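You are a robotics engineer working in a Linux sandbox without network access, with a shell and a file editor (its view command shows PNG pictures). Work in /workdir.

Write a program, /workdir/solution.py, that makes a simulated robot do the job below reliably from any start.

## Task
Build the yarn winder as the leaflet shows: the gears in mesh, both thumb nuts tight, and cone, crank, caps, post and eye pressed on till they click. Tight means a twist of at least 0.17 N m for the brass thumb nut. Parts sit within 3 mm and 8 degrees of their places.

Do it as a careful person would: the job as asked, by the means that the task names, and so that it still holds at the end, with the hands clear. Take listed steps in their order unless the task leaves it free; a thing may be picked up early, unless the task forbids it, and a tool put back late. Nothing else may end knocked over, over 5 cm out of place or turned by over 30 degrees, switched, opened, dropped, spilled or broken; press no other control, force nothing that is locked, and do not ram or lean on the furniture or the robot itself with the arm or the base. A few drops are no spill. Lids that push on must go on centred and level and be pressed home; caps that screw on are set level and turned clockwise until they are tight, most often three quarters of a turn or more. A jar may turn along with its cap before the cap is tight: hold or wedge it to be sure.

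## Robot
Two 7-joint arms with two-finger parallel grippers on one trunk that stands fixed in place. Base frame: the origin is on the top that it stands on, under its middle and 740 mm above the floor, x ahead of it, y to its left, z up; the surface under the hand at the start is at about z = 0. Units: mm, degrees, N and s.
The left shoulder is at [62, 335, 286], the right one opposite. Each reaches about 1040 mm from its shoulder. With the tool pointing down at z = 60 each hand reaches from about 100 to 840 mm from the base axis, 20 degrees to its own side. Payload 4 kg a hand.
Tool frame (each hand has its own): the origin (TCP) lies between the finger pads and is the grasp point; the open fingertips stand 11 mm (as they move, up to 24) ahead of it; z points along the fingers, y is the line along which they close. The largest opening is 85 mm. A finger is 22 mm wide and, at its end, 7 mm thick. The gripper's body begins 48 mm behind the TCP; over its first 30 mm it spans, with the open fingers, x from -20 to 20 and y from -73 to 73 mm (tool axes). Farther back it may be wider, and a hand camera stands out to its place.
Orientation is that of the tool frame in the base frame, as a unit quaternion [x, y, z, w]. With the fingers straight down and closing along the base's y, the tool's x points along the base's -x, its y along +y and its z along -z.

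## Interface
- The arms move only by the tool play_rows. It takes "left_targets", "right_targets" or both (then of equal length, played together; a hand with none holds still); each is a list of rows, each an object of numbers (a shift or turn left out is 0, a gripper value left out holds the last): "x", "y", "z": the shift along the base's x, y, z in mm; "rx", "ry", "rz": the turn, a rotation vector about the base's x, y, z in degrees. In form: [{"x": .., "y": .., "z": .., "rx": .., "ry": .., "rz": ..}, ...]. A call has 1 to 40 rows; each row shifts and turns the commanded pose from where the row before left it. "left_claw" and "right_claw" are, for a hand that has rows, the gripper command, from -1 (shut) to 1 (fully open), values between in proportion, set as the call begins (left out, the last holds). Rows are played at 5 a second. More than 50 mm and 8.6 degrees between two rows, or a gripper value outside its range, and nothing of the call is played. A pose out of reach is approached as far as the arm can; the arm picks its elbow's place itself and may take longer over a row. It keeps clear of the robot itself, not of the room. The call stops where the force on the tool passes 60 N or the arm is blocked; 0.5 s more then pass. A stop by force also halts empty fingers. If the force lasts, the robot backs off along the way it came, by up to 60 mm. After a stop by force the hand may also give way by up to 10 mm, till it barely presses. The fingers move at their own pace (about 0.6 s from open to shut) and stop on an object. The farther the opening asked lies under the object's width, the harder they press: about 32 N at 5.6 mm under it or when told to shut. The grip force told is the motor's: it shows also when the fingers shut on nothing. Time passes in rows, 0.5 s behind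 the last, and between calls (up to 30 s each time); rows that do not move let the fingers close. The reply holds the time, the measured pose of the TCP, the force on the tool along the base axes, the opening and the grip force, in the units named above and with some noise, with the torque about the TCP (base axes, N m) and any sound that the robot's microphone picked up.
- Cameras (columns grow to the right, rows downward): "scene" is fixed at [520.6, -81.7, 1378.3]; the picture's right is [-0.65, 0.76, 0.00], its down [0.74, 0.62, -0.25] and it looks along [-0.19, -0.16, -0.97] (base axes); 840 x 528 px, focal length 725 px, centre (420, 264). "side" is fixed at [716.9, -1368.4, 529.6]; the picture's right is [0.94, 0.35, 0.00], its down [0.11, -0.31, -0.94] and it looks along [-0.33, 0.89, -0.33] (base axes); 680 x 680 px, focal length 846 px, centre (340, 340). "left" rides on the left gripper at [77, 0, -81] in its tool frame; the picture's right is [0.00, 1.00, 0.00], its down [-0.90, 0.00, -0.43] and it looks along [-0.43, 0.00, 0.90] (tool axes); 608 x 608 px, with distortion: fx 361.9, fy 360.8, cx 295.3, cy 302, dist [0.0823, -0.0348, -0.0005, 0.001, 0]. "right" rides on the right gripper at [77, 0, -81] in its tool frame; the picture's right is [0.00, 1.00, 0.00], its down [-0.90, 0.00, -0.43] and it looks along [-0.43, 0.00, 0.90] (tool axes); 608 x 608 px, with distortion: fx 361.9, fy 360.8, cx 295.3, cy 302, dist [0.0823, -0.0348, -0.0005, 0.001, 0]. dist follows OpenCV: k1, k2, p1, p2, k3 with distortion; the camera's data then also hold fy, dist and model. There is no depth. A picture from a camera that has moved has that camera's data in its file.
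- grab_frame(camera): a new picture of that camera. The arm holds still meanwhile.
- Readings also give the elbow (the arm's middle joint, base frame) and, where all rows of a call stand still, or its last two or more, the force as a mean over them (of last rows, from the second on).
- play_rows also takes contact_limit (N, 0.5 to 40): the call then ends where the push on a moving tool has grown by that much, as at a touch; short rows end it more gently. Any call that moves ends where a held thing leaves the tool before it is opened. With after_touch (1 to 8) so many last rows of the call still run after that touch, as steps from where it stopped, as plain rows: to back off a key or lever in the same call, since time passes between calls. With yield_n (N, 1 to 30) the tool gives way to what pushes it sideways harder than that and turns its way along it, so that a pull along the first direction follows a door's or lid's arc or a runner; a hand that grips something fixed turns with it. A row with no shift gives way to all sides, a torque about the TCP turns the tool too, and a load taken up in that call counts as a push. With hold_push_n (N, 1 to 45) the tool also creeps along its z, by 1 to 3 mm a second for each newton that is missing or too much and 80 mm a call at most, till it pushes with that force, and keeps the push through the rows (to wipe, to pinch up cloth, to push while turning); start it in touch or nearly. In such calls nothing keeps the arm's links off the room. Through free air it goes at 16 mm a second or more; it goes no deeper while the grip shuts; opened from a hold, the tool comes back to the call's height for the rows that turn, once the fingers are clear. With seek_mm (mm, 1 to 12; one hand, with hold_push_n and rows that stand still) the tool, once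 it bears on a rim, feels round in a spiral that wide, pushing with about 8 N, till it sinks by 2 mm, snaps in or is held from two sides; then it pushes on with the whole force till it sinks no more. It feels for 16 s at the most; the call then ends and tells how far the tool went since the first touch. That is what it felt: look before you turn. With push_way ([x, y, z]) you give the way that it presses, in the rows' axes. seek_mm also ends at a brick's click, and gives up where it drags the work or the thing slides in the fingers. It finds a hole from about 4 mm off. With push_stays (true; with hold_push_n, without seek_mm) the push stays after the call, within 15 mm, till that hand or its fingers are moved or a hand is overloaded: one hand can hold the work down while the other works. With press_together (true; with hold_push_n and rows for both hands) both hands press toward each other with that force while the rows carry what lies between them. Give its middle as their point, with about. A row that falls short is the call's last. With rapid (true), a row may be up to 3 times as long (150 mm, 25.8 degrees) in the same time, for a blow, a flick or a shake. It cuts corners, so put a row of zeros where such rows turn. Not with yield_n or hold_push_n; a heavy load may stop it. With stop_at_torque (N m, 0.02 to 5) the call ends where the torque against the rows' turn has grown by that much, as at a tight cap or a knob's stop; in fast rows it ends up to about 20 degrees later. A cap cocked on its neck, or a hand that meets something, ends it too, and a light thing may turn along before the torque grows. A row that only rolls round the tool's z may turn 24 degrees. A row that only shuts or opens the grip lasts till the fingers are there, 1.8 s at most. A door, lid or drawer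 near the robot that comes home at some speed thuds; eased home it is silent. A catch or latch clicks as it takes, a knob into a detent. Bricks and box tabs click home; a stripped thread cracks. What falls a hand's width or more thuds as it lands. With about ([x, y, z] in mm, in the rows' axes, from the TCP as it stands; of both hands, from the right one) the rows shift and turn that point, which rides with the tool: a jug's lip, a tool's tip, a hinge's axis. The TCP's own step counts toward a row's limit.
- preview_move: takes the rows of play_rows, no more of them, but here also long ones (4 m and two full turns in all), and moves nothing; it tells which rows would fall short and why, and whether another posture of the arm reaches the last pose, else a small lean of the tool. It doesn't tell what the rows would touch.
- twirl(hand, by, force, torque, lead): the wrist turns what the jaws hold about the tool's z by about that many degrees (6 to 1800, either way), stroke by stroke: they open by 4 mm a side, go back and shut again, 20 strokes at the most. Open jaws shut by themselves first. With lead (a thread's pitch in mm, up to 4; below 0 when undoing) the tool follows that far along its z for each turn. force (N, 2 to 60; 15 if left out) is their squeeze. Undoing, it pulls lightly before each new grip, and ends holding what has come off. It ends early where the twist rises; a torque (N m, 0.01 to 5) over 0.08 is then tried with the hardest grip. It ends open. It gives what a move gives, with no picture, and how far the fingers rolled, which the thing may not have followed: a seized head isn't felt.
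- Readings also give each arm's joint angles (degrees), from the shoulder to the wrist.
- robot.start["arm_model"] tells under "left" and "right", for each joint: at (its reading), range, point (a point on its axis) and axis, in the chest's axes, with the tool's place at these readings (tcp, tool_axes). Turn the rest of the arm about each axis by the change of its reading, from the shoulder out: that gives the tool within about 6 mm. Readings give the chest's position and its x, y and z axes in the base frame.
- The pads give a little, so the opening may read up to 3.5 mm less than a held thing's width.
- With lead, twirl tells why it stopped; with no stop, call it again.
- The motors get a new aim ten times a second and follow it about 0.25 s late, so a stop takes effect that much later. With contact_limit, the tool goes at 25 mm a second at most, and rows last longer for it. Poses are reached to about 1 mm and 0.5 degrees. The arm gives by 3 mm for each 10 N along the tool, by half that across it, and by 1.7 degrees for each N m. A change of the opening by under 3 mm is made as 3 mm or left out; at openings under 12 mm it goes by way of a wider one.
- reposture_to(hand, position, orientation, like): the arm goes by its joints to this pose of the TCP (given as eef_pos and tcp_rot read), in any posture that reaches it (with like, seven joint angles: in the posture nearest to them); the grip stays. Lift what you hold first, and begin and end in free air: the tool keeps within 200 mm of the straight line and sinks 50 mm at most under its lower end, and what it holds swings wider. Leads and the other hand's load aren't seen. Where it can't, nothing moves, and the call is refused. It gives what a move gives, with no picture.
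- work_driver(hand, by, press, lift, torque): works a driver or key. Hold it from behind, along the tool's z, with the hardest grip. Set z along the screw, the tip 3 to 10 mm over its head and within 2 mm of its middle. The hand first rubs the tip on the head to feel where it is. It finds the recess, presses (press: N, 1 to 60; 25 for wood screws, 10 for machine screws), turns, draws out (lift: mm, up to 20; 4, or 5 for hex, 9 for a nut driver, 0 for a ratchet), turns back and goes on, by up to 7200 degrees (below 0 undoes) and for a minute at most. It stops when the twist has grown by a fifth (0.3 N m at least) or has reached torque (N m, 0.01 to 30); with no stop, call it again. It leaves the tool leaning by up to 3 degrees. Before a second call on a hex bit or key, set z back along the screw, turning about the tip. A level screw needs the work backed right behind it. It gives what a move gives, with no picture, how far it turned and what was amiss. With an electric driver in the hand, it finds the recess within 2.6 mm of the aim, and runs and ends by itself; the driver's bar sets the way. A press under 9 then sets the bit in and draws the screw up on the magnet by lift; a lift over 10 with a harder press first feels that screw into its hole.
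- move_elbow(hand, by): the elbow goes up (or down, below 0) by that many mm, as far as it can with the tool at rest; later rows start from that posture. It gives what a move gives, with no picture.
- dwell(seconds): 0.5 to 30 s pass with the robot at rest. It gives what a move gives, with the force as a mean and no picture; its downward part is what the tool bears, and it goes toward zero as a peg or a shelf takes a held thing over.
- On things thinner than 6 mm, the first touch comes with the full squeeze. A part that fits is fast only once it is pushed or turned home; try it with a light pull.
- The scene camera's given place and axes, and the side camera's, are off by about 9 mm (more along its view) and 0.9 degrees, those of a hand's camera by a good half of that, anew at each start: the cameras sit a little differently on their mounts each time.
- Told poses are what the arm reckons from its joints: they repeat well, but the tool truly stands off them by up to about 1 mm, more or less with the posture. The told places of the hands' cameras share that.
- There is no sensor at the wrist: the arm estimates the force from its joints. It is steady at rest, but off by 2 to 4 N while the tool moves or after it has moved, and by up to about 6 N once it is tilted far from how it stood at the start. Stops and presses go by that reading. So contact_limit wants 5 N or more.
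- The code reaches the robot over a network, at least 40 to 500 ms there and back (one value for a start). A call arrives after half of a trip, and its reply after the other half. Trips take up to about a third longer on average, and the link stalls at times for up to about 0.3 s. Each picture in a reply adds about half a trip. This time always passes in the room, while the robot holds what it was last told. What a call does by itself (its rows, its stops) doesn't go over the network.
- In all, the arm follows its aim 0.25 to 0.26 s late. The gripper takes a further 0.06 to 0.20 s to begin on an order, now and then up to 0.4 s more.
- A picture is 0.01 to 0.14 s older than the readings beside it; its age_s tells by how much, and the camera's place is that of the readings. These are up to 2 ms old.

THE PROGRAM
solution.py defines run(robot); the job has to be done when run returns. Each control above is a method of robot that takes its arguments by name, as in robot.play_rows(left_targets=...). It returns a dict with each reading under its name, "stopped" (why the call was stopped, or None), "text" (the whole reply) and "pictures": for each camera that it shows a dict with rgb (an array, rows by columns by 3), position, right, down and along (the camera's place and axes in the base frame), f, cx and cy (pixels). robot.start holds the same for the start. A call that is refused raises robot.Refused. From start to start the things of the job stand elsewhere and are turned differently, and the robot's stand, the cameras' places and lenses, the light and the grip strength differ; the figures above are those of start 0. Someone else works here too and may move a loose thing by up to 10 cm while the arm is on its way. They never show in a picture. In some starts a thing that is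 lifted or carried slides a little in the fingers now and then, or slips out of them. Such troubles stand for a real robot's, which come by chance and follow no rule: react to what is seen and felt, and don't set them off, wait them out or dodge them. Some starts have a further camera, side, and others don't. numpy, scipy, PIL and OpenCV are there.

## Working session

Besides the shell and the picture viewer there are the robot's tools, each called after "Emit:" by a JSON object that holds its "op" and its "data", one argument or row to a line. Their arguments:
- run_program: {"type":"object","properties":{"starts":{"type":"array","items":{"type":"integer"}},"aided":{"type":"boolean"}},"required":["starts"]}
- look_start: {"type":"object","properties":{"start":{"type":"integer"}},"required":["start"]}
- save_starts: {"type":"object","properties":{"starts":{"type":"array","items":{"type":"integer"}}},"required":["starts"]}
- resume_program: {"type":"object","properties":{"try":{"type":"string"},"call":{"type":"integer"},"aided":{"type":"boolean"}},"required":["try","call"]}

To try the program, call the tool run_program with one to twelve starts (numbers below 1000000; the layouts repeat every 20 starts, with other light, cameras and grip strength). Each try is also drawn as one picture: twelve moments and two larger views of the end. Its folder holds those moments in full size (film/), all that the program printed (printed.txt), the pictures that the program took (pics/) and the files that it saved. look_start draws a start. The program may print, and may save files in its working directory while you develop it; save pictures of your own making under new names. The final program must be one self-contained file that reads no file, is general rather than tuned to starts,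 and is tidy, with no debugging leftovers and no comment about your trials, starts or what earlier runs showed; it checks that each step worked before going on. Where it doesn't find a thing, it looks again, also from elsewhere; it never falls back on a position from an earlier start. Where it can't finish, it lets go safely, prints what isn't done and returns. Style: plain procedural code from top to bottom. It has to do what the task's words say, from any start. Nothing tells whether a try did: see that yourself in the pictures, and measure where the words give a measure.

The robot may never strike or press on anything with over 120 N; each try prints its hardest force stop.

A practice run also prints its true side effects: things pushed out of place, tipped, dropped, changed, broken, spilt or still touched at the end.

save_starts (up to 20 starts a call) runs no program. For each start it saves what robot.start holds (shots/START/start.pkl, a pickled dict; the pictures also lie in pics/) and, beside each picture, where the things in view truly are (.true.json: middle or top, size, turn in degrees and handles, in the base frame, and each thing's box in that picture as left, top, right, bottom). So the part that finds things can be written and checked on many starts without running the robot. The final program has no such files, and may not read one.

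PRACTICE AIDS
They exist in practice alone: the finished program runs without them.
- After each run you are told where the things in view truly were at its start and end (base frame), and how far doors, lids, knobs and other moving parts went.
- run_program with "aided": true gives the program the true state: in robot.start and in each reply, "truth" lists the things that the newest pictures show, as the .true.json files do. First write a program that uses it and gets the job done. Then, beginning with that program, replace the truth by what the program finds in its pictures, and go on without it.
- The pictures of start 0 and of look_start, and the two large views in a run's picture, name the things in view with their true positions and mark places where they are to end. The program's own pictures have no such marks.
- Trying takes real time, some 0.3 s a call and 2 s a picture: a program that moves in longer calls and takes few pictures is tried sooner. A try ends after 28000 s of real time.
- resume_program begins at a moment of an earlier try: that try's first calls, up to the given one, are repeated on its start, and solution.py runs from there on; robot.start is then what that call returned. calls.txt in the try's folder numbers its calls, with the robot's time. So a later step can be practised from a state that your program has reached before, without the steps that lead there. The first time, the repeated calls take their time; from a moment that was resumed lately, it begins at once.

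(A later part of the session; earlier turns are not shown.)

View /workdir/v/a.png

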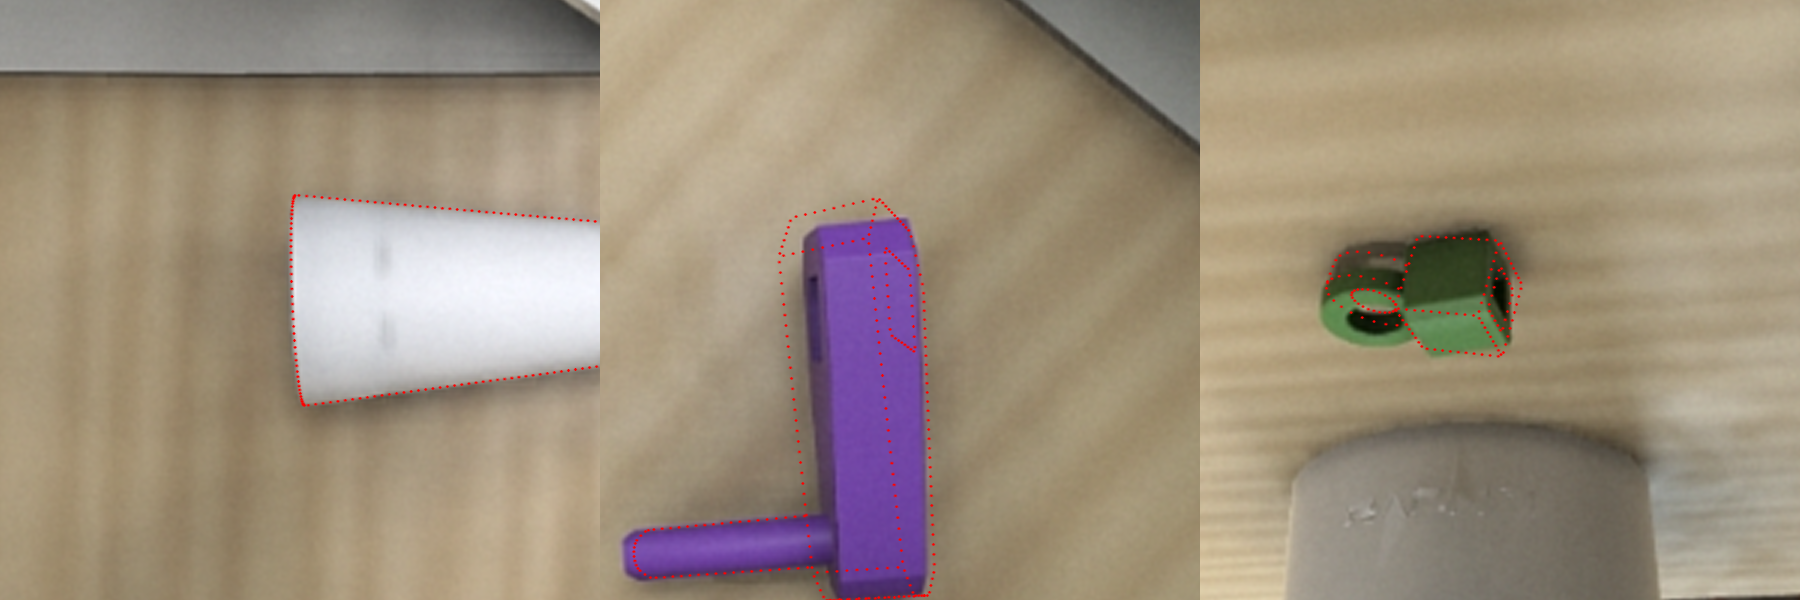

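```bash
cd /workdir && ls && wc -l src/*.py dev/*.py && cat src/a_head.py src/b_shapes.py
```

```text
cal3.pkl
cal3b.pkl
dev
mk.py
mo.py
mont.py
pics
pr.sh
runs
shots
solution.py
src
st.py
start0
t1.py
t10.py
t11.py
t2.py
t3.py
t4.py
t5.py
t6.py
t7.py
t8.py
t9.py
v
   83 src/a_head.py
  115 src/b_shapes.py
  187 src/c_vision.py
  179 src/d_arms.py
  189 src/e_motion.py
   13 src/f_find.py
  175 src/g_plan.py
   85 src/h_handle.py
   81 src/i_build.py
   27 dev/debug.py
   30 dev/exp1.py
   32 dev/exp2.py
   50 dev/exp3.py
   50 dev/kin0.py
   67 dev/shapes_dev.py
    1 dev/state.py
  110 dev/vis0.py
   48 dev/x0.py
    7 dev/xlib.py
 1529 total
"""Builds the yarn winder of the leaflet with two arms and their hand cameras.

Lengths are in mm and angles in degrees. A pose is a 4 x 4 matrix in the robot's frame.
The frame of a part has its origin in the middle of its underside and z up, as it is built in.
The frame of the winder's base has x from the post to the crank and y toward the leaflet.
"""
import itertools
from types import SimpleNamespace as Record

import cv2
import numpy as np
from numpy.linalg import inv, norm
from scipy.spatial.transform import Rotation

HANDS = ("left", "right")
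world = Record()


class Setback(Exception):
    """Something did not go as planned; the step is looked at anew."""


# ---------------------------------------------------------------- geometry

def pose(shift=(0, 0, 0), turn=(0, 0, 0)):
    T = np.eye(4)
    T[:3, :3] = cv2.Rodrigues(np.radians(np.array(turn, float)))[0]
    T[:3, 3] = shift
    return T


def spin(angle):
    return pose(turn=(0, 0, angle))


def raised(T, height):
    return pose((0, 0, height)) @ T


def backed(T, distance):
    return T @ pose((0, 0, -distance))


def apply(T, points):
    return np.asarray(points, float) @ T[:3, :3].T + T[:3, 3]


def unit(v):
    return v / np.maximum(norm(v, axis=-1, keepdims=True), 1e-9)


def wrap(angle, period=360):
    return (angle + period / 2) % period - period / 2


def heading(v):
    return np.degrees(np.arctan2(v[1], v[0]))


def lean(T):
    return np.degrees(np.arccos(np.clip(T[2, 2], -1, 1)))


def step_between(A, B):
    """The shift and the turn from pose A to pose B, along the robot's axes."""
    turn = Rotation.from_matrix(B[:3, :3] @ A[:3, :3].T).as_rotvec(degrees=True)
    return np.r_[B[:3, 3] - A[:3, 3], turn]


def stepped(T, step):
    return pose(T[:3, 3] + step[:3], step[3:]) @ pose(-T[:3, 3]) @ T


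def line(A, B, shift=20.0, turn=6.0):
    """Evenly spaced poses after A, up to B."""
    step = step_between(A, B)
    count = int(max(norm(step[:3]) / shift, norm(step[3:]) / turn)) + 1
    return [stepped(A, step * (i + 1) / count) for i in range(count)]


def pointing(point, yaw, tilt=0):
    """A tool pose with the fingers down. At a tilt below zero the camera is on the upper side."""
    return pose(point) @ spin(yaw) @ pose(turn=(0, 180 - tilt, 0))
# ---------------------------------------------------------------- shapes of the parts

def rectangle(a, b, corner=0.0):
    if not corner:
        return np.array([[a, -b], [a, b], [-a, b], [-a, -b]], float)
    half = np.array([[a, corner - b], [a, b - corner], [a - corner, b], [corner - a, b]], float)
    return np.vstack([half, -half])


def loft(*levels, x=0.0, y=0.0):
    """A convex solid from (outline, height) levels; a single level is a mark on a face."""
    return np.array([np.c_[outline, np.full(len(outline), z)] for outline, z in levels]) + (x, y, 0)


def lathe(*levels, x=0.0, sides=24):
    angle = np.arange(sides) * 2 * np.pi / sides
    circle = np.c_[np.cos(angle), np.sin(angle)] * (1 + 2.5 / sides ** 2)
    return loft(*[(circle * radius, z) for radius, z in levels], x=x)


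def rod(radius, low, high, chamfer=0.0, x=0.0):
    if not chamfer:
        return lathe((radius, low), (radius, high), x=x, sides=32)
    return lathe((radius, low), (radius, high - 1.5 * chamfer), (radius - chamfer, high), x=x)


def prism(outline, low, high):
    return loft((outline, low), (outline, high))


def peg(half, low, high, chamfer, x=0.0, y=0.0):
    side, top = rectangle(half, half), rectangle(half - chamfer, half - chamfer)
    return loft((side, low), (side, high - 2 * chamfer), (top, high), x=x, y=y)


def toothed(count, root, tip, low, high, phase=0):
    middle = root + 0.55 * (tip - root)
    tooth = np.array([[root - 1, -1.6], [middle, -1.4], [tip, -0.6], [tip, 0.6], [middle, 1.4], [root - 1, 1.6]])
    teeth = [apply(spin(phase + 360 * i / count), prism(tooth, low, high)) for i in range(count)]
    return [rod(root, low, high)] + teeth


def hole(radius, z, x=0.0):
    return lathe((radius, z), x=x)


def underside(mark):
    return mark[:, ::-1]


def make_shape(solids, marks=()):
    """Points along all edges with the faces beside them, and the planes that bound each solid."""
    edges, planes = [], []
    for index, piece in enumerate([*solids, *marks]):
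        after = np.roll(piece, -1, axis=1)
        centre = piece[-1].mean(axis=0)
        top = np.broadcast_to(unit(np.cross(piece[-1] - centre, after[-1] - centre).sum(axis=0)), piece[:1].shape)
        if len(piece) == 1:
            edges += [(a, b, top[0, 0], top[0, 0], True, -1) for a, b in zip(piece[0], after[0])]
            continue
        side = unit(np.cross(after[:-1] - piece[:-1], piece[1:] - piece[:-1]))
        faces = np.concatenate([-top, side, top])
        for group in ((piece, after, faces[:-1], faces[1:]), (piece[:-1], piece[1:], np.roll(side, 1, axis=1), side)):
            edges += [(a, b, m, n, m @ n < 0.82, index) for a, b, m, n in zip(*[g.reshape(-1, 3) for g in group])]
        normals = np.vstack([side.reshape(-1, 3), -top[0, 0], top[0, 0]])
        anchors = np.vstack([piece[:-1].reshape(-1, 3), piece[0, 0], piece[-1, 0]])
        planes.append(np.c_[normals, -np.sum(normals * anchors, axis=1)])
    a, b, face1, face2, sharp, owner = map(np.array, zip(*edges))
    counts = np.maximum(np.round(norm(b - a, axis=1) / 1.5), 1).astype(int)
    edge = np.repeat(np.arange(len(a)), counts)
    points = a[edge] + (b - a)[edge] * np.concatenate([(np.arange(n) + 0.5) / n for n in counts])[:, None]
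    corners = np.vstack([solid.reshape(-1, 3) for solid in solids])
    cloud = np.vstack([corners, points])
    cloud = cloud[np.unique(np.round(cloud / 4), axis=0, return_index=True)[1]]
    middle = (corners.min(axis=0) + corners.max(axis=0)) / 2
    return Record(solids=solids, corners=corners, points=points, along=unit(b - a)[edge], face1=face1[edge],
                  face2=face2[edge], sharp=sharp[edge], owner=owner[edge], planes=np.vstack(planes),
                  first_plane=np.cumsum([0] + [len(p) for p in planes[:-1]]), cloud=cloud, middle=middle,
                  radius=norm(corners - middle, axis=1).max(), height=corners[:, 2].max())


AXLES = (-31, 8, 50)
STUDS = (-62, 92)
POST_PEG = (-94, 22)
CRANK_PIN = 34
CRANK_OUTLINE = np.array([[42.9, -3.8], [42.9, 3.8], [39, 8.2], [-5.4, 14], [-12.9, 8.1], [-12.9, -8.1],
                          [-5.4, -14], [39, -8.2]])
EYE_RING = pose((0, 0, 22.8), (0, 90, 0))
SHAPES = {
    "base": make_shape([prism(rectangle(110, 40, 9), 2.4, 14), peg(4.9, 14, 28.5, 0.7, *POST_PEG)]
                       + [rod(3.9, 14, 44, 0.7, x) for x in AXLES] + [rod(2.85, 14, 66, 0.5, x) for x in STUDS]),
    "bush": make_shape([rod(9.8, 0, 2.4), rod(6.3, 2.4, 26.8)], [hole(4.1, 26.8), underside(hole(4.3, 0))]),
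    "pinion": make_shape(toothed(10, 11.8, 17.4, 0, 9.7, 18) + [rod(10, 9.7, 54.2), peg(5.85, 54.2, 65, 1.25)],
                         [underside(hole(6.8, 0))]),
    "double gear": make_shape(toothed(16, 20.75, 26.35, 0, 9.8) + toothed(10, 11.7, 17.4, 9.8, 20.9, 18)
                              + [rod(9.9, 20.9, 37, 1.3)], [underside(hole(6.8, 0))]),
    "drive gear": make_shape(toothed(18, 23.8, 29.3, 11.4, 21) + [rod(10, 0, 54.2), peg(5.85, 54.2, 65, 1.25)],
                             [underside(hole(6.8, 0))]),
    "spacer": make_shape([rod(7.9, 0, 32)], [hole(3.3, 32), underside(hole(3.3, 0))]),
    "bridge": make_shape([prism(rectangle(90, 16, 6), 0, 8)],
                         [hole(3.65, 8, x - 15) for x in STUDS] + [hole(10.6, 8, x - 15) for x in AXLES]),
    "nut": make_shape([rod(7, 0, 4), rod(12.5, 4, 14)], [hole(2.95, 14), underside(hole(2.95, 0))]),
    "platter": make_shape([rod(27.9, 0, 10.6), rod(11.9, 10.6, 26.8, 1.35)]),
    "cone": make_shape([lathe((21, 0), (14, 69.7), sides=32), rod(4.9, 69.7, 77.7, 1)], [underside(hole(12.2, 0))]),
    "green cap": make_shape([lathe((13.4, 0), (13.4, 12.1), (7, 14), sides=32)], [underside(hole(5.2, 0))]),
    "crank": make_shape([prism(CRANK_OUTLINE, 0, 13), rod(3.86, 13, 44.9, 1, CRANK_PIN)],
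                        [loft((rectangle(6.35, 6.35), 13)), underside(loft((rectangle(6.35, 6.35), 0)))]),
    "grip": make_shape([rod(9.9, 0, 24)], [hole(4.25, 24), underside(hole(4.25, 0))]),
    "end cap": make_shape([lathe((8, 0), (8, 9.6), (5, 12.7))], [underside(hole(4.1, 0))]),
    "post": make_shape([prism(rectangle(10, 10, 2.6), 0, 19.6), prism(rectangle(6.9, 6.9, 2.1), 19.6, 91.7),
                        peg(3.7, 91.7, 101, 0.8)], [underside(loft((rectangle(5.2, 5.2), 0)))]),
    "eye": make_shape([prism(rectangle(7, 7), 0, 14.6), apply(EYE_RING, lathe((8.5, -2.3), (8.5, 2.3)))],
                      [apply(EYE_RING, hole(4, 2.3)), apply(EYE_RING, underside(hole(4, -2.3))),
                       underside(loft((rectangle(4, 4), 0)))]),
}
```

```bash
cd /workdir && cat src/c_vision.py src/d_arms.py
```

```text
# ---------------------------------------------------------------- measuring in pictures

def make_view(name, picture):
    axes = np.stack([picture["right"], picture["down"], picture["along"]], axis=1)
    told = pose(picture["position"], Rotation.from_matrix(axes).as_rotvec(degrees=True))
    smooth = cv2.GaussianBlur(picture["rgb"].astype(np.float32) / 255, (0, 0), 0.6)
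    lens = np.array([[picture["f"], 0, picture["cx"]], [0, picture.get("fy", picture["f"]), picture["cy"]], [0, 0, 1]])
    view = Record(name=name, told=told, lens=lens, dist=np.array(picture.get("dist", np.zeros(5)), float),
                  rgb=picture["rgb"], lab=cv2.cvtColor(smooth, cv2.COLOR_RGB2Lab), size=np.array(smooth.shape[1::-1]),
                  clear=np.ones(smooth.shape[:2], np.uint8))
    if name in HANDS:
        view.tool, view.opening = tool(name), opening(name)
        mask_fingers(view)
    return view


def photograph(name):
    reply = world.robot.grab_frame(camera=name)
    view = make_view(name, reply["pictures"][name])
    note_shot(view, reply)  #D
    return view


def camera(view, mount=None):
    """The camera's pose, corrected for the way it sits on its mount."""
    mount = world.mounts.get(view.name, np.zeros(6)) if mount is None else mount
    return view.told @ pose(mount[:3], mount[3:])


def project(view, points, mount=None):
    local = apply(inv(camera(view, mount)), points)
    x, y = np.moveaxis(np.clip(local[..., :2] / np.maximum(local[..., 2:], 1), -1.3, 1.3), -1, 0)
    k1, k2, p1, p2, k3 = view.dist
    r = x * x + y * y
    gain = 1 + r * (k1 + r * (k2 + r * k3))
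    bent = np.stack([x * gain + 2 * p1 * x * y + p2 * (r + 2 * x * x),
                     y * gain + 2 * p2 * x * y + p1 * (r + 2 * y * y)], axis=-1)
    return bent * np.diag(view.lens)[:2] + view.lens[:2, 2]


def on_level(view, pixels, height):
    """Where the rays through these pixels meet a level plane."""
    C = camera(view)
    flat = cv2.undistortPoints(np.array(pixels, float).reshape(-1, 1, 2), view.lens, view.dist)[:, 0]
    rays = np.c_[flat, np.ones(len(flat))] @ C[:3, :3].T
    return C[:3, 3] + rays * (height - C[2, 3]) / np.minimum(rays[:, 2:], -0.02)


def paint(view, image, solids, value):
    for solid in solids:
        hull = cv2.convexHull(np.round(project(view, solid.reshape(-1, 3)) * 8).astype(np.int32))
        cv2.fillConvexPoly(image, hull, value, shift=3)
    return image


def mask_fingers(view):
    signs = np.array(list(itertools.product((-1, 1), repeat=3)))
    solids = [apply(view.tool, box[:3] + signs * box[3:6]) for box in finger_boxes(view.opening)]
    view.clear = cv2.erode(paint(view, np.ones_like(view.clear), solids, 0), np.ones((5, 5)))


def sample(image, pixels):
    pixels = np.float32(pixels)
    values = cv2.remap(image, pixels.reshape(len(pixels), -1, 2), None, cv2.INTER_LINEAR, borderMode=cv2.BORDER_REPLICATE)
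    return values.reshape(pixels.shape[:-1] + image.shape[2:])


def in_sight(view, pixels, border=6):
    inside = np.all((pixels > border) & (pixels < view.size - border), axis=-1)
    index = np.clip(np.round(pixels).astype(int), 0, view.size - 1)
    return inside & (view.clear[index[..., 1], index[..., 0]] > 0)


def hidden(shape, eye, points, owner=None):
    """Which points lie behind a solid of the shape, seen from the eye (all in the shape's frame)."""
    rays = unit(points - eye)
    offset = shape.middle - eye
    near = np.flatnonzero(norm(np.cross(rays, offset), axis=1) < shape.radius)
    result = np.zeros(len(points), bool)
    if len(near):
        at_point = points[near] @ shape.planes[:, :3].T + shape.planes[:, 3] + 0.15
        change = shape.planes[:, :3] @ eye + shape.planes[:, 3] + 0.15 - at_point
        crossing = -at_point / np.where(np.abs(change) < 1e-9, 1e-9, change)
        enters = np.maximum.reduceat(np.where(change < 0, crossing, 0), shape.first_plane, axis=1)
        leaves = np.minimum.reduceat(np.where(change < 0, 1, crossing), shape.first_plane, axis=1)
        hit = np.maximum(enters, 0) < np.minimum(leaves, 1)
        if owner is not None:
            hit &= owner[near, None] != np.arange(hit.shape[1])
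        result[near] = hit.any(axis=1)
    return result


def visible_edges(view, things, others):
    """The points on the things' edges that the view should show, with their pixels and normals."""
    eye = camera(view)[:3, 3]
    points, along = [], []
    for thing in things:
        shape, local_eye = SHAPES[thing.kind], apply(inv(thing.T), eye)
        sight = local_eye - shape.points
        front1, front2 = np.sum(shape.face1 * sight, axis=1) > 0, np.sum(shape.face2 * sight, axis=1) > 0
        index = np.flatnonzero((front1 != front2) | (front1 & shape.sharp))
        index = index[in_sight(view, project(view, apply(thing.T, shape.points[index])))]
        index = index[~hidden(shape, local_eye, shape.points[index], shape.owner[index])]
        for other in [*things, *others]:
            if other is not thing and len(index):
                back = inv(other.T)
                index = index[~hidden(SHAPES[other.kind], apply(back, eye), apply(back @ thing.T, shape.points[index]))]
        points.append(apply(thing.T, shape.points[index]))
        along.append(shape.along[index] @ thing.T[:3, :3].T)
    points = np.vstack(points)
    pixels = project(view, points)
    tangent = unit(project(view, points + 0.5 * np.vstack(along)) - pixels)
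    return points, pixels, tangent[:, ::-1] * (1, -1)


def nearest_edges(image, pixels, normals, reach):
    """For each pixel: how far along its normal an edge lies in the image, and how clear that edge is."""
    steps = np.arange(-reach - 1, reach + 1.1, 0.5)
    across = pixels[:, None] + steps[:, None] * normals[:, None]
    profile = sum(sample(image, across + k * normals[:, None, ::-1] * (1, -1)) for k in (-1, 0, 1)) / 3
    slope = norm(profile[:, 2:] - profile[:, :-2], axis=2)
    inner = slope[:, 1:-1]
    peak = (inner >= slope[:, 2:]) & (inner >= slope[:, :-2])
    best = np.argmax(peak * inner / (inner + 6) * np.exp(-(steps[2:-2] / reach) ** 2), axis=1)
    rows = np.arange(len(best))
    before, top, after = (slope[rows, best + i] for i in range(3))
    offset = steps[best + 2] + 0.25 * (before - after) / np.minimum(before - 2 * top + after, -1e-6)
    return np.clip(offset, -reach - 1, reach + 1), peak[rows, best] * top ** 2 / (top ** 2 + 9)


def fit_edges(things, views, spread, reaches=(5, 3, 2, 1.5), frame=None, others=(), calibrate=False, layer="lab"):
    """Finds the motion that lays the things' edges on those of the pictures, and a score from 0 to 1.

    spread: how far they may be off, in shifts and turns along the axes of frame (level axes if left out).
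    With calibrate, the mount of the views' camera is corrected as well.
    """
    frame = pose(things[0].T[:3, 3]) if frame is None else frame
    name = views[0].name
    first_mount = world.mounts.get(name, np.zeros(6))
    spread = np.r_[spread, np.array([5, 5, 5, 0.6, 0.6, 0.6]) * calibrate]
    free = np.flatnonzero(spread)
    x = np.zeros(12)
    score = 0.0

    def motion(x):
        return frame @ pose(x[:3], x[3:6]) @ inv(frame)

    def misses(x):
        mount = first_mount + x[6:] if calibrate else None
        return np.concatenate([np.sum((project(view, apply(motion(x), points), mount) - found) * normals, axis=1)
                               for view, points, found, normals, _ in seen])

    for reach in reaches:
        seen = []
        moved = [Record(kind=thing.kind, T=motion(x) @ thing.T) for thing in things]
        for view in views:
            points, pixels, normals = visible_edges(view, moved, others)
            if len(points) >= 8:
                offset, weight = nearest_edges(getattr(view, layer), pixels, normals, reach)
                seen.append((view, apply(inv(motion(x)), points), pixels + normals * offset[:, None], normals, weight))
        if not seen:
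            return np.eye(4), 0.0
        clarity = np.concatenate([entry[4] for entry in seen])
        miss = misses(x)
        slopes = np.stack([(misses(x + 0.01 * np.eye(12)[i]) - miss) / 0.01 for i in free], axis=1)
        prior = 1 / spread[free] ** 2
        change = np.zeros(len(free))
        for width in (1, 0.6, 0.4, 0.3):
            weight = clarity / (1 + ((miss + slopes @ change) / (width * reach)) ** 2) ** 2
            change = -np.linalg.solve(slopes.T @ (slopes * weight[:, None]) + np.diag(prior),
                                      slopes.T @ (weight * miss) + prior * x[free])
        x[free] += change
        score = np.mean(clarity * np.exp(-(miss + slopes @ change) ** 2))
        if calibrate:
            world.mounts[name] = first_mount + x[6:]
    return motion(x), score


def all_but(*things):
    return [thing for thing in world.things if all(thing is not skipped for skipped in things)]


def fit_thing(thing, views, spread, start=None, **options):
    """The pose of one thing in the pictures, and its score."""
    start = thing.T if start is None else start
    motion, score = fit_edges([Record(kind=thing.kind, T=start)], views, spread, others=all_but(thing), **options)
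    return motion @ start, score
# ---------------------------------------------------------------- the arms and their room

def tool(hand):
    turn = Rotation.from_quat(world.now[hand + "_tcp_rot"]).as_rotvec(degrees=True)
    return pose(world.now[hand + "_eef_pos"], turn)


def joints(hand):
    return np.array(world.now[hand + "_joint angles"], float)


def opening(hand):
    return world.now[hand + "_gripper_width"]


def other_hand(hand):
    return HANDS[1 - HANDS.index(hand)]


def read_arm(start, hand):
    model, chest = start["arm_model"][hand], np.array(start["chest position"])
    arm = Record(at=np.array(model["at"]), limits=np.array(model["range"]), points=np.array(model["point"]) + chest,
                 axes=unit(np.array(model["axis"])), tcp=np.array(model["tcp"]) + chest,
                 tool_axes=np.array(model["tool_axes"]).T)
    points, axes, tools = forward(arm, np.zeros((1, 7)))
    arm.signs = np.sign(np.where(np.arange(7) % 2, axes[0, :, 1], axes[0, :, 2]))
    arm.stretched = tools[0, :3, :3]
    arm.lengths = np.diff(points[0, [1, 3, 5, 7], 2])
    arm.shoulder = np.r_[points[0, 0, :2], points[0, 1, 2]]
    return arm


def forward(arm, Q):
    """For rows of joint angles: the joints' points and the TCP, the joints' axes, and the tool poses."""
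    R, shift = np.tile(np.eye(3), (len(Q), 1, 1)), np.zeros((len(Q), 3))
    angles = np.radians(Q - arm.at)[:, :, None, None]
    points, axes = [], []
    for i in range(7):
        points.append(R @ arm.points[i] + shift)
        axes.append(R @ arm.axes[i])
        K = np.cross(np.eye(3), arm.axes[i])
        R = R @ (np.eye(3) + np.sin(angles[:, i]) * K + (1 - np.cos(angles[:, i])) * (K @ K))
        shift = points[-1] - R @ arm.points[i]
    points.append(R @ arm.tcp + shift)
    tools = np.tile(np.eye(4), (len(Q), 1, 1))
    tools[:, :3, :3], tools[:, :3, 3] = R @ arm.tool_axes, points[-1]
    return np.stack(points, axis=1), np.stack(axes, axis=1), tools


def converge(arm, Q, T):
    """Corrects joint angles till they give pose T; also tells which of them do."""
    for _ in range(5):
        points, axes, tools = forward(arm, Q)
        turn = Rotation.from_matrix(T[:3, :3] @ tools[:, :3, :3].transpose(0, 2, 1)).as_rotvec()
        miss = np.c_[T[:3, 3] - points[:, 7], 300 * turn]
        J = np.concatenate([np.cross(axes, points[:, 7:] - points[:, :7]), 300 * axes], axis=2)
        Q = Q + np.degrees(J @ np.linalg.solve(J.transpose(0, 2, 1) @ J + 100 * np.eye(6), miss[..., None]))[..., 0]
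    return wrap(Q), norm(miss, axis=1) < 2


def ball_joint(R, flipped):
    angles = np.degrees(np.c_[np.arctan2(R[:, 1, 2], R[:, 0, 2]), np.arccos(np.clip(R[:, 2, 2], -1, 1)),
                              np.arctan2(R[:, 2, 1], -R[:, 2, 0])])
    return angles * (1, -1, 1) + (180, 0, 180) if flipped else angles


def joint_room(arm, Q):
    return np.minimum(Q - arm.limits[:, 0], arm.limits[:, 1] - Q)


def strain(arm, Q):
    """How awkward postures are: near a joint's limit, stretched out, or twisted."""
    room = joint_room(arm, Q)
    twists = np.maximum(40 - room[:, ::2], 0).sum(axis=1) + 0.15 * np.abs(Q[:, [2, 4]]).sum(axis=1)
    return twists + 2 * np.maximum(15 - room[:, 1::2], 0).sum(axis=1) + np.maximum(35 - Q[:, 3], 0)


def postures(hand, T):
    """The postures with the elbow up that give tool pose T, the easiest first."""
    arm = world.arms[hand]
    upper, lower, wrist = arm.lengths
    span = T[:3, 3] - T[:3, 2] * wrist - arm.shoulder
    length = norm(span)
    if not 230 < length < upper + lower - 8:
        return np.zeros((0, 7))
    ahead = span / length
    up = unit(np.array([0, 0, 1]) - ahead * ahead[2])
    along = (upper ** 2 - lower ** 2 + length ** 2) / (2 * length)
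    swing = np.radians([1, -20, 20, -40, 40])[:, None]
    elbow = along * ahead + np.sqrt(upper ** 2 - along ** 2) * (np.cos(swing) * up + np.sin(swing) * np.cross(ahead, up))
    hinge = unit(np.cross(elbow, span - elbow))
    first, second = (np.stack([np.cross(hinge, z), hinge, z], axis=2) for z in (unit(elbow), unit(span - elbow)))
    bend = np.degrees(np.arccos(np.sum(first[:, :, 2] * second[:, :, 2], axis=1)))
    last = second.transpose(0, 2, 1) @ T[:3, :3] @ arm.stretched.T
    Q = np.vstack([np.c_[ball_joint(first, i), bend, ball_joint(last, j)] for i in (0, 1) for j in (0, 1)])
    Q, exact = converge(arm, Q * arm.signs, T)
    Q = Q[exact & (joint_room(arm, Q).min(axis=1) > 3)]
    return Q[np.argsort(strain(arm, Q))]


def fingertip(width):
    """How far the fingertips stand ahead of the TCP at an opening."""
    return np.sqrt(57.5 ** 2 - (max(width, 11) / 2 - 5.5) ** 2) - 33


def box(x, y, z, rounding=0.0):
    """A box between bounds, with its edges along z rounded: middle, half sizes and rounding."""
    bounds = np.array([x, y, z], float)
    return np.r_[bounds.mean(axis=1), np.abs(bounds[:, 1] - bounds[:, 0]) / 2, rounding]


def finger_boxes(width):
    tip = fingertip(width)
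    layers = ((11, 7.5, tip - 9, tip), (11, 13, tip - 38, tip - 7), (14, 22, tip - 38, tip - 23), (14, 33, -58, tip - 34))
    return [box((-x, x), (side * width / 2, side * (width / 2 + thick)), (low, high))
            for side in (-1, 1) for x, thick, low, high in layers]


def hand_boxes(width):
    links = 62 + width * 11 / 85
    return np.array(finger_boxes(width) + [
        box((-20, 20), (-links, links), (-90, -48)), box((-38, 38), (-45, 45), (-100, -70), 36),
        box((-40, 40), (-40, 40), (-240, -95), 40), box((-52, 52), (-52, 52), (-360, -230), 52),
        box((-56, -30), (-19, 19), (-128, -79)), box((63, 100), (-19, 19), (-122, -78)),
        box((35, 70), (-10, 10), (-130, -100)), box((0, 82), (-46, 46), (-175, -128), 20)])


def part_boxes(kind):
    corners = SHAPES[kind].corners
    low, high = corners.min(axis=0), corners.max(axis=0)
    round_part = norm(corners[:, :2], axis=1).max() < 1.1 * high[0]
    return np.array([box(*zip(low, high), high[0] * round_part)])


def lowest(boxes, T, normal):
    """The least extent of boxes at pose T along a direction."""
    n = normal @ T[:3, :3]
    half = boxes[:, 3:6] - boxes[:, 6:] * (1, 1, 0)
    return np.min(boxes[:, :3] @ n - half @ np.abs(n) - boxes[:, 6] * norm(n[:2])) + normal @ T[:3, 3]


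def clearance(boxes, T, cloud):
    """The distance, up to 30, from boxes at pose T to a cloud of points and to the wall."""
    local = (cloud - T[:3, 3]) @ T[:3, :3]
    low, high = (boxes[:, :3] - boxes[:, 3:6]).min(axis=0), (boxes[:, :3] + boxes[:, 3:6]).max(axis=0)
    local = local[np.all((local > low - 30) & (local < high + 30), axis=1)]
    outside = np.maximum(np.abs(local[:, None] - boxes[:, :3]) - boxes[:, 3:6] + boxes[:, 6:] * (1, 1, 0), 0)
    distance = np.hypot(np.maximum(np.hypot(outside[..., 0], outside[..., 1]) - boxes[:, 6], 0), outside[..., 2])
    return min(distance.min(initial=30), lowest(boxes, T, world.wall[:3]) + world.wall[3])


def above_table(boxes, T):
    return lowest(boxes, T, np.array([0, 0, 1.0]))


def obstacles(*ignored):
    things = [thing for thing in all_but(*ignored) if not thing.hand]
    return np.vstack([world.fixtures] + [apply(thing.T, SHAPES[thing.kind].cloud) for thing in things])


def links(hand, q):
    """Points along the arm from the shoulder to the fingers."""
    points = forward(world.arms[hand], q[None])[0][0, [1, 3, 5, 7]]
    return np.vstack([np.linspace(a, b, 6) for a, b in zip(points, points[1:])])


def links_are_free(hand, q):
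    points = links(hand, q)[3:13]
    tall = world.fixtures[world.fixtures[:, 2] > 110]
    return (np.min(points @ world.wall[:3]) + world.wall[3] > 55
            and norm(points[:, None] - tall, axis=2).min(initial=99) > 55)


def easiest_posture(hand, T):
    """The easiest posture for pose T that keeps the links off the room, or None."""
    key = (hand, (T * (50, 50, 50, 0.5)).round().astype(int).tobytes())
    if key not in world.postures:
        world.postures[key] = next((q for q in postures(hand, T)[:4] if links_are_free(hand, q)), None)
    return world.postures[key]
```

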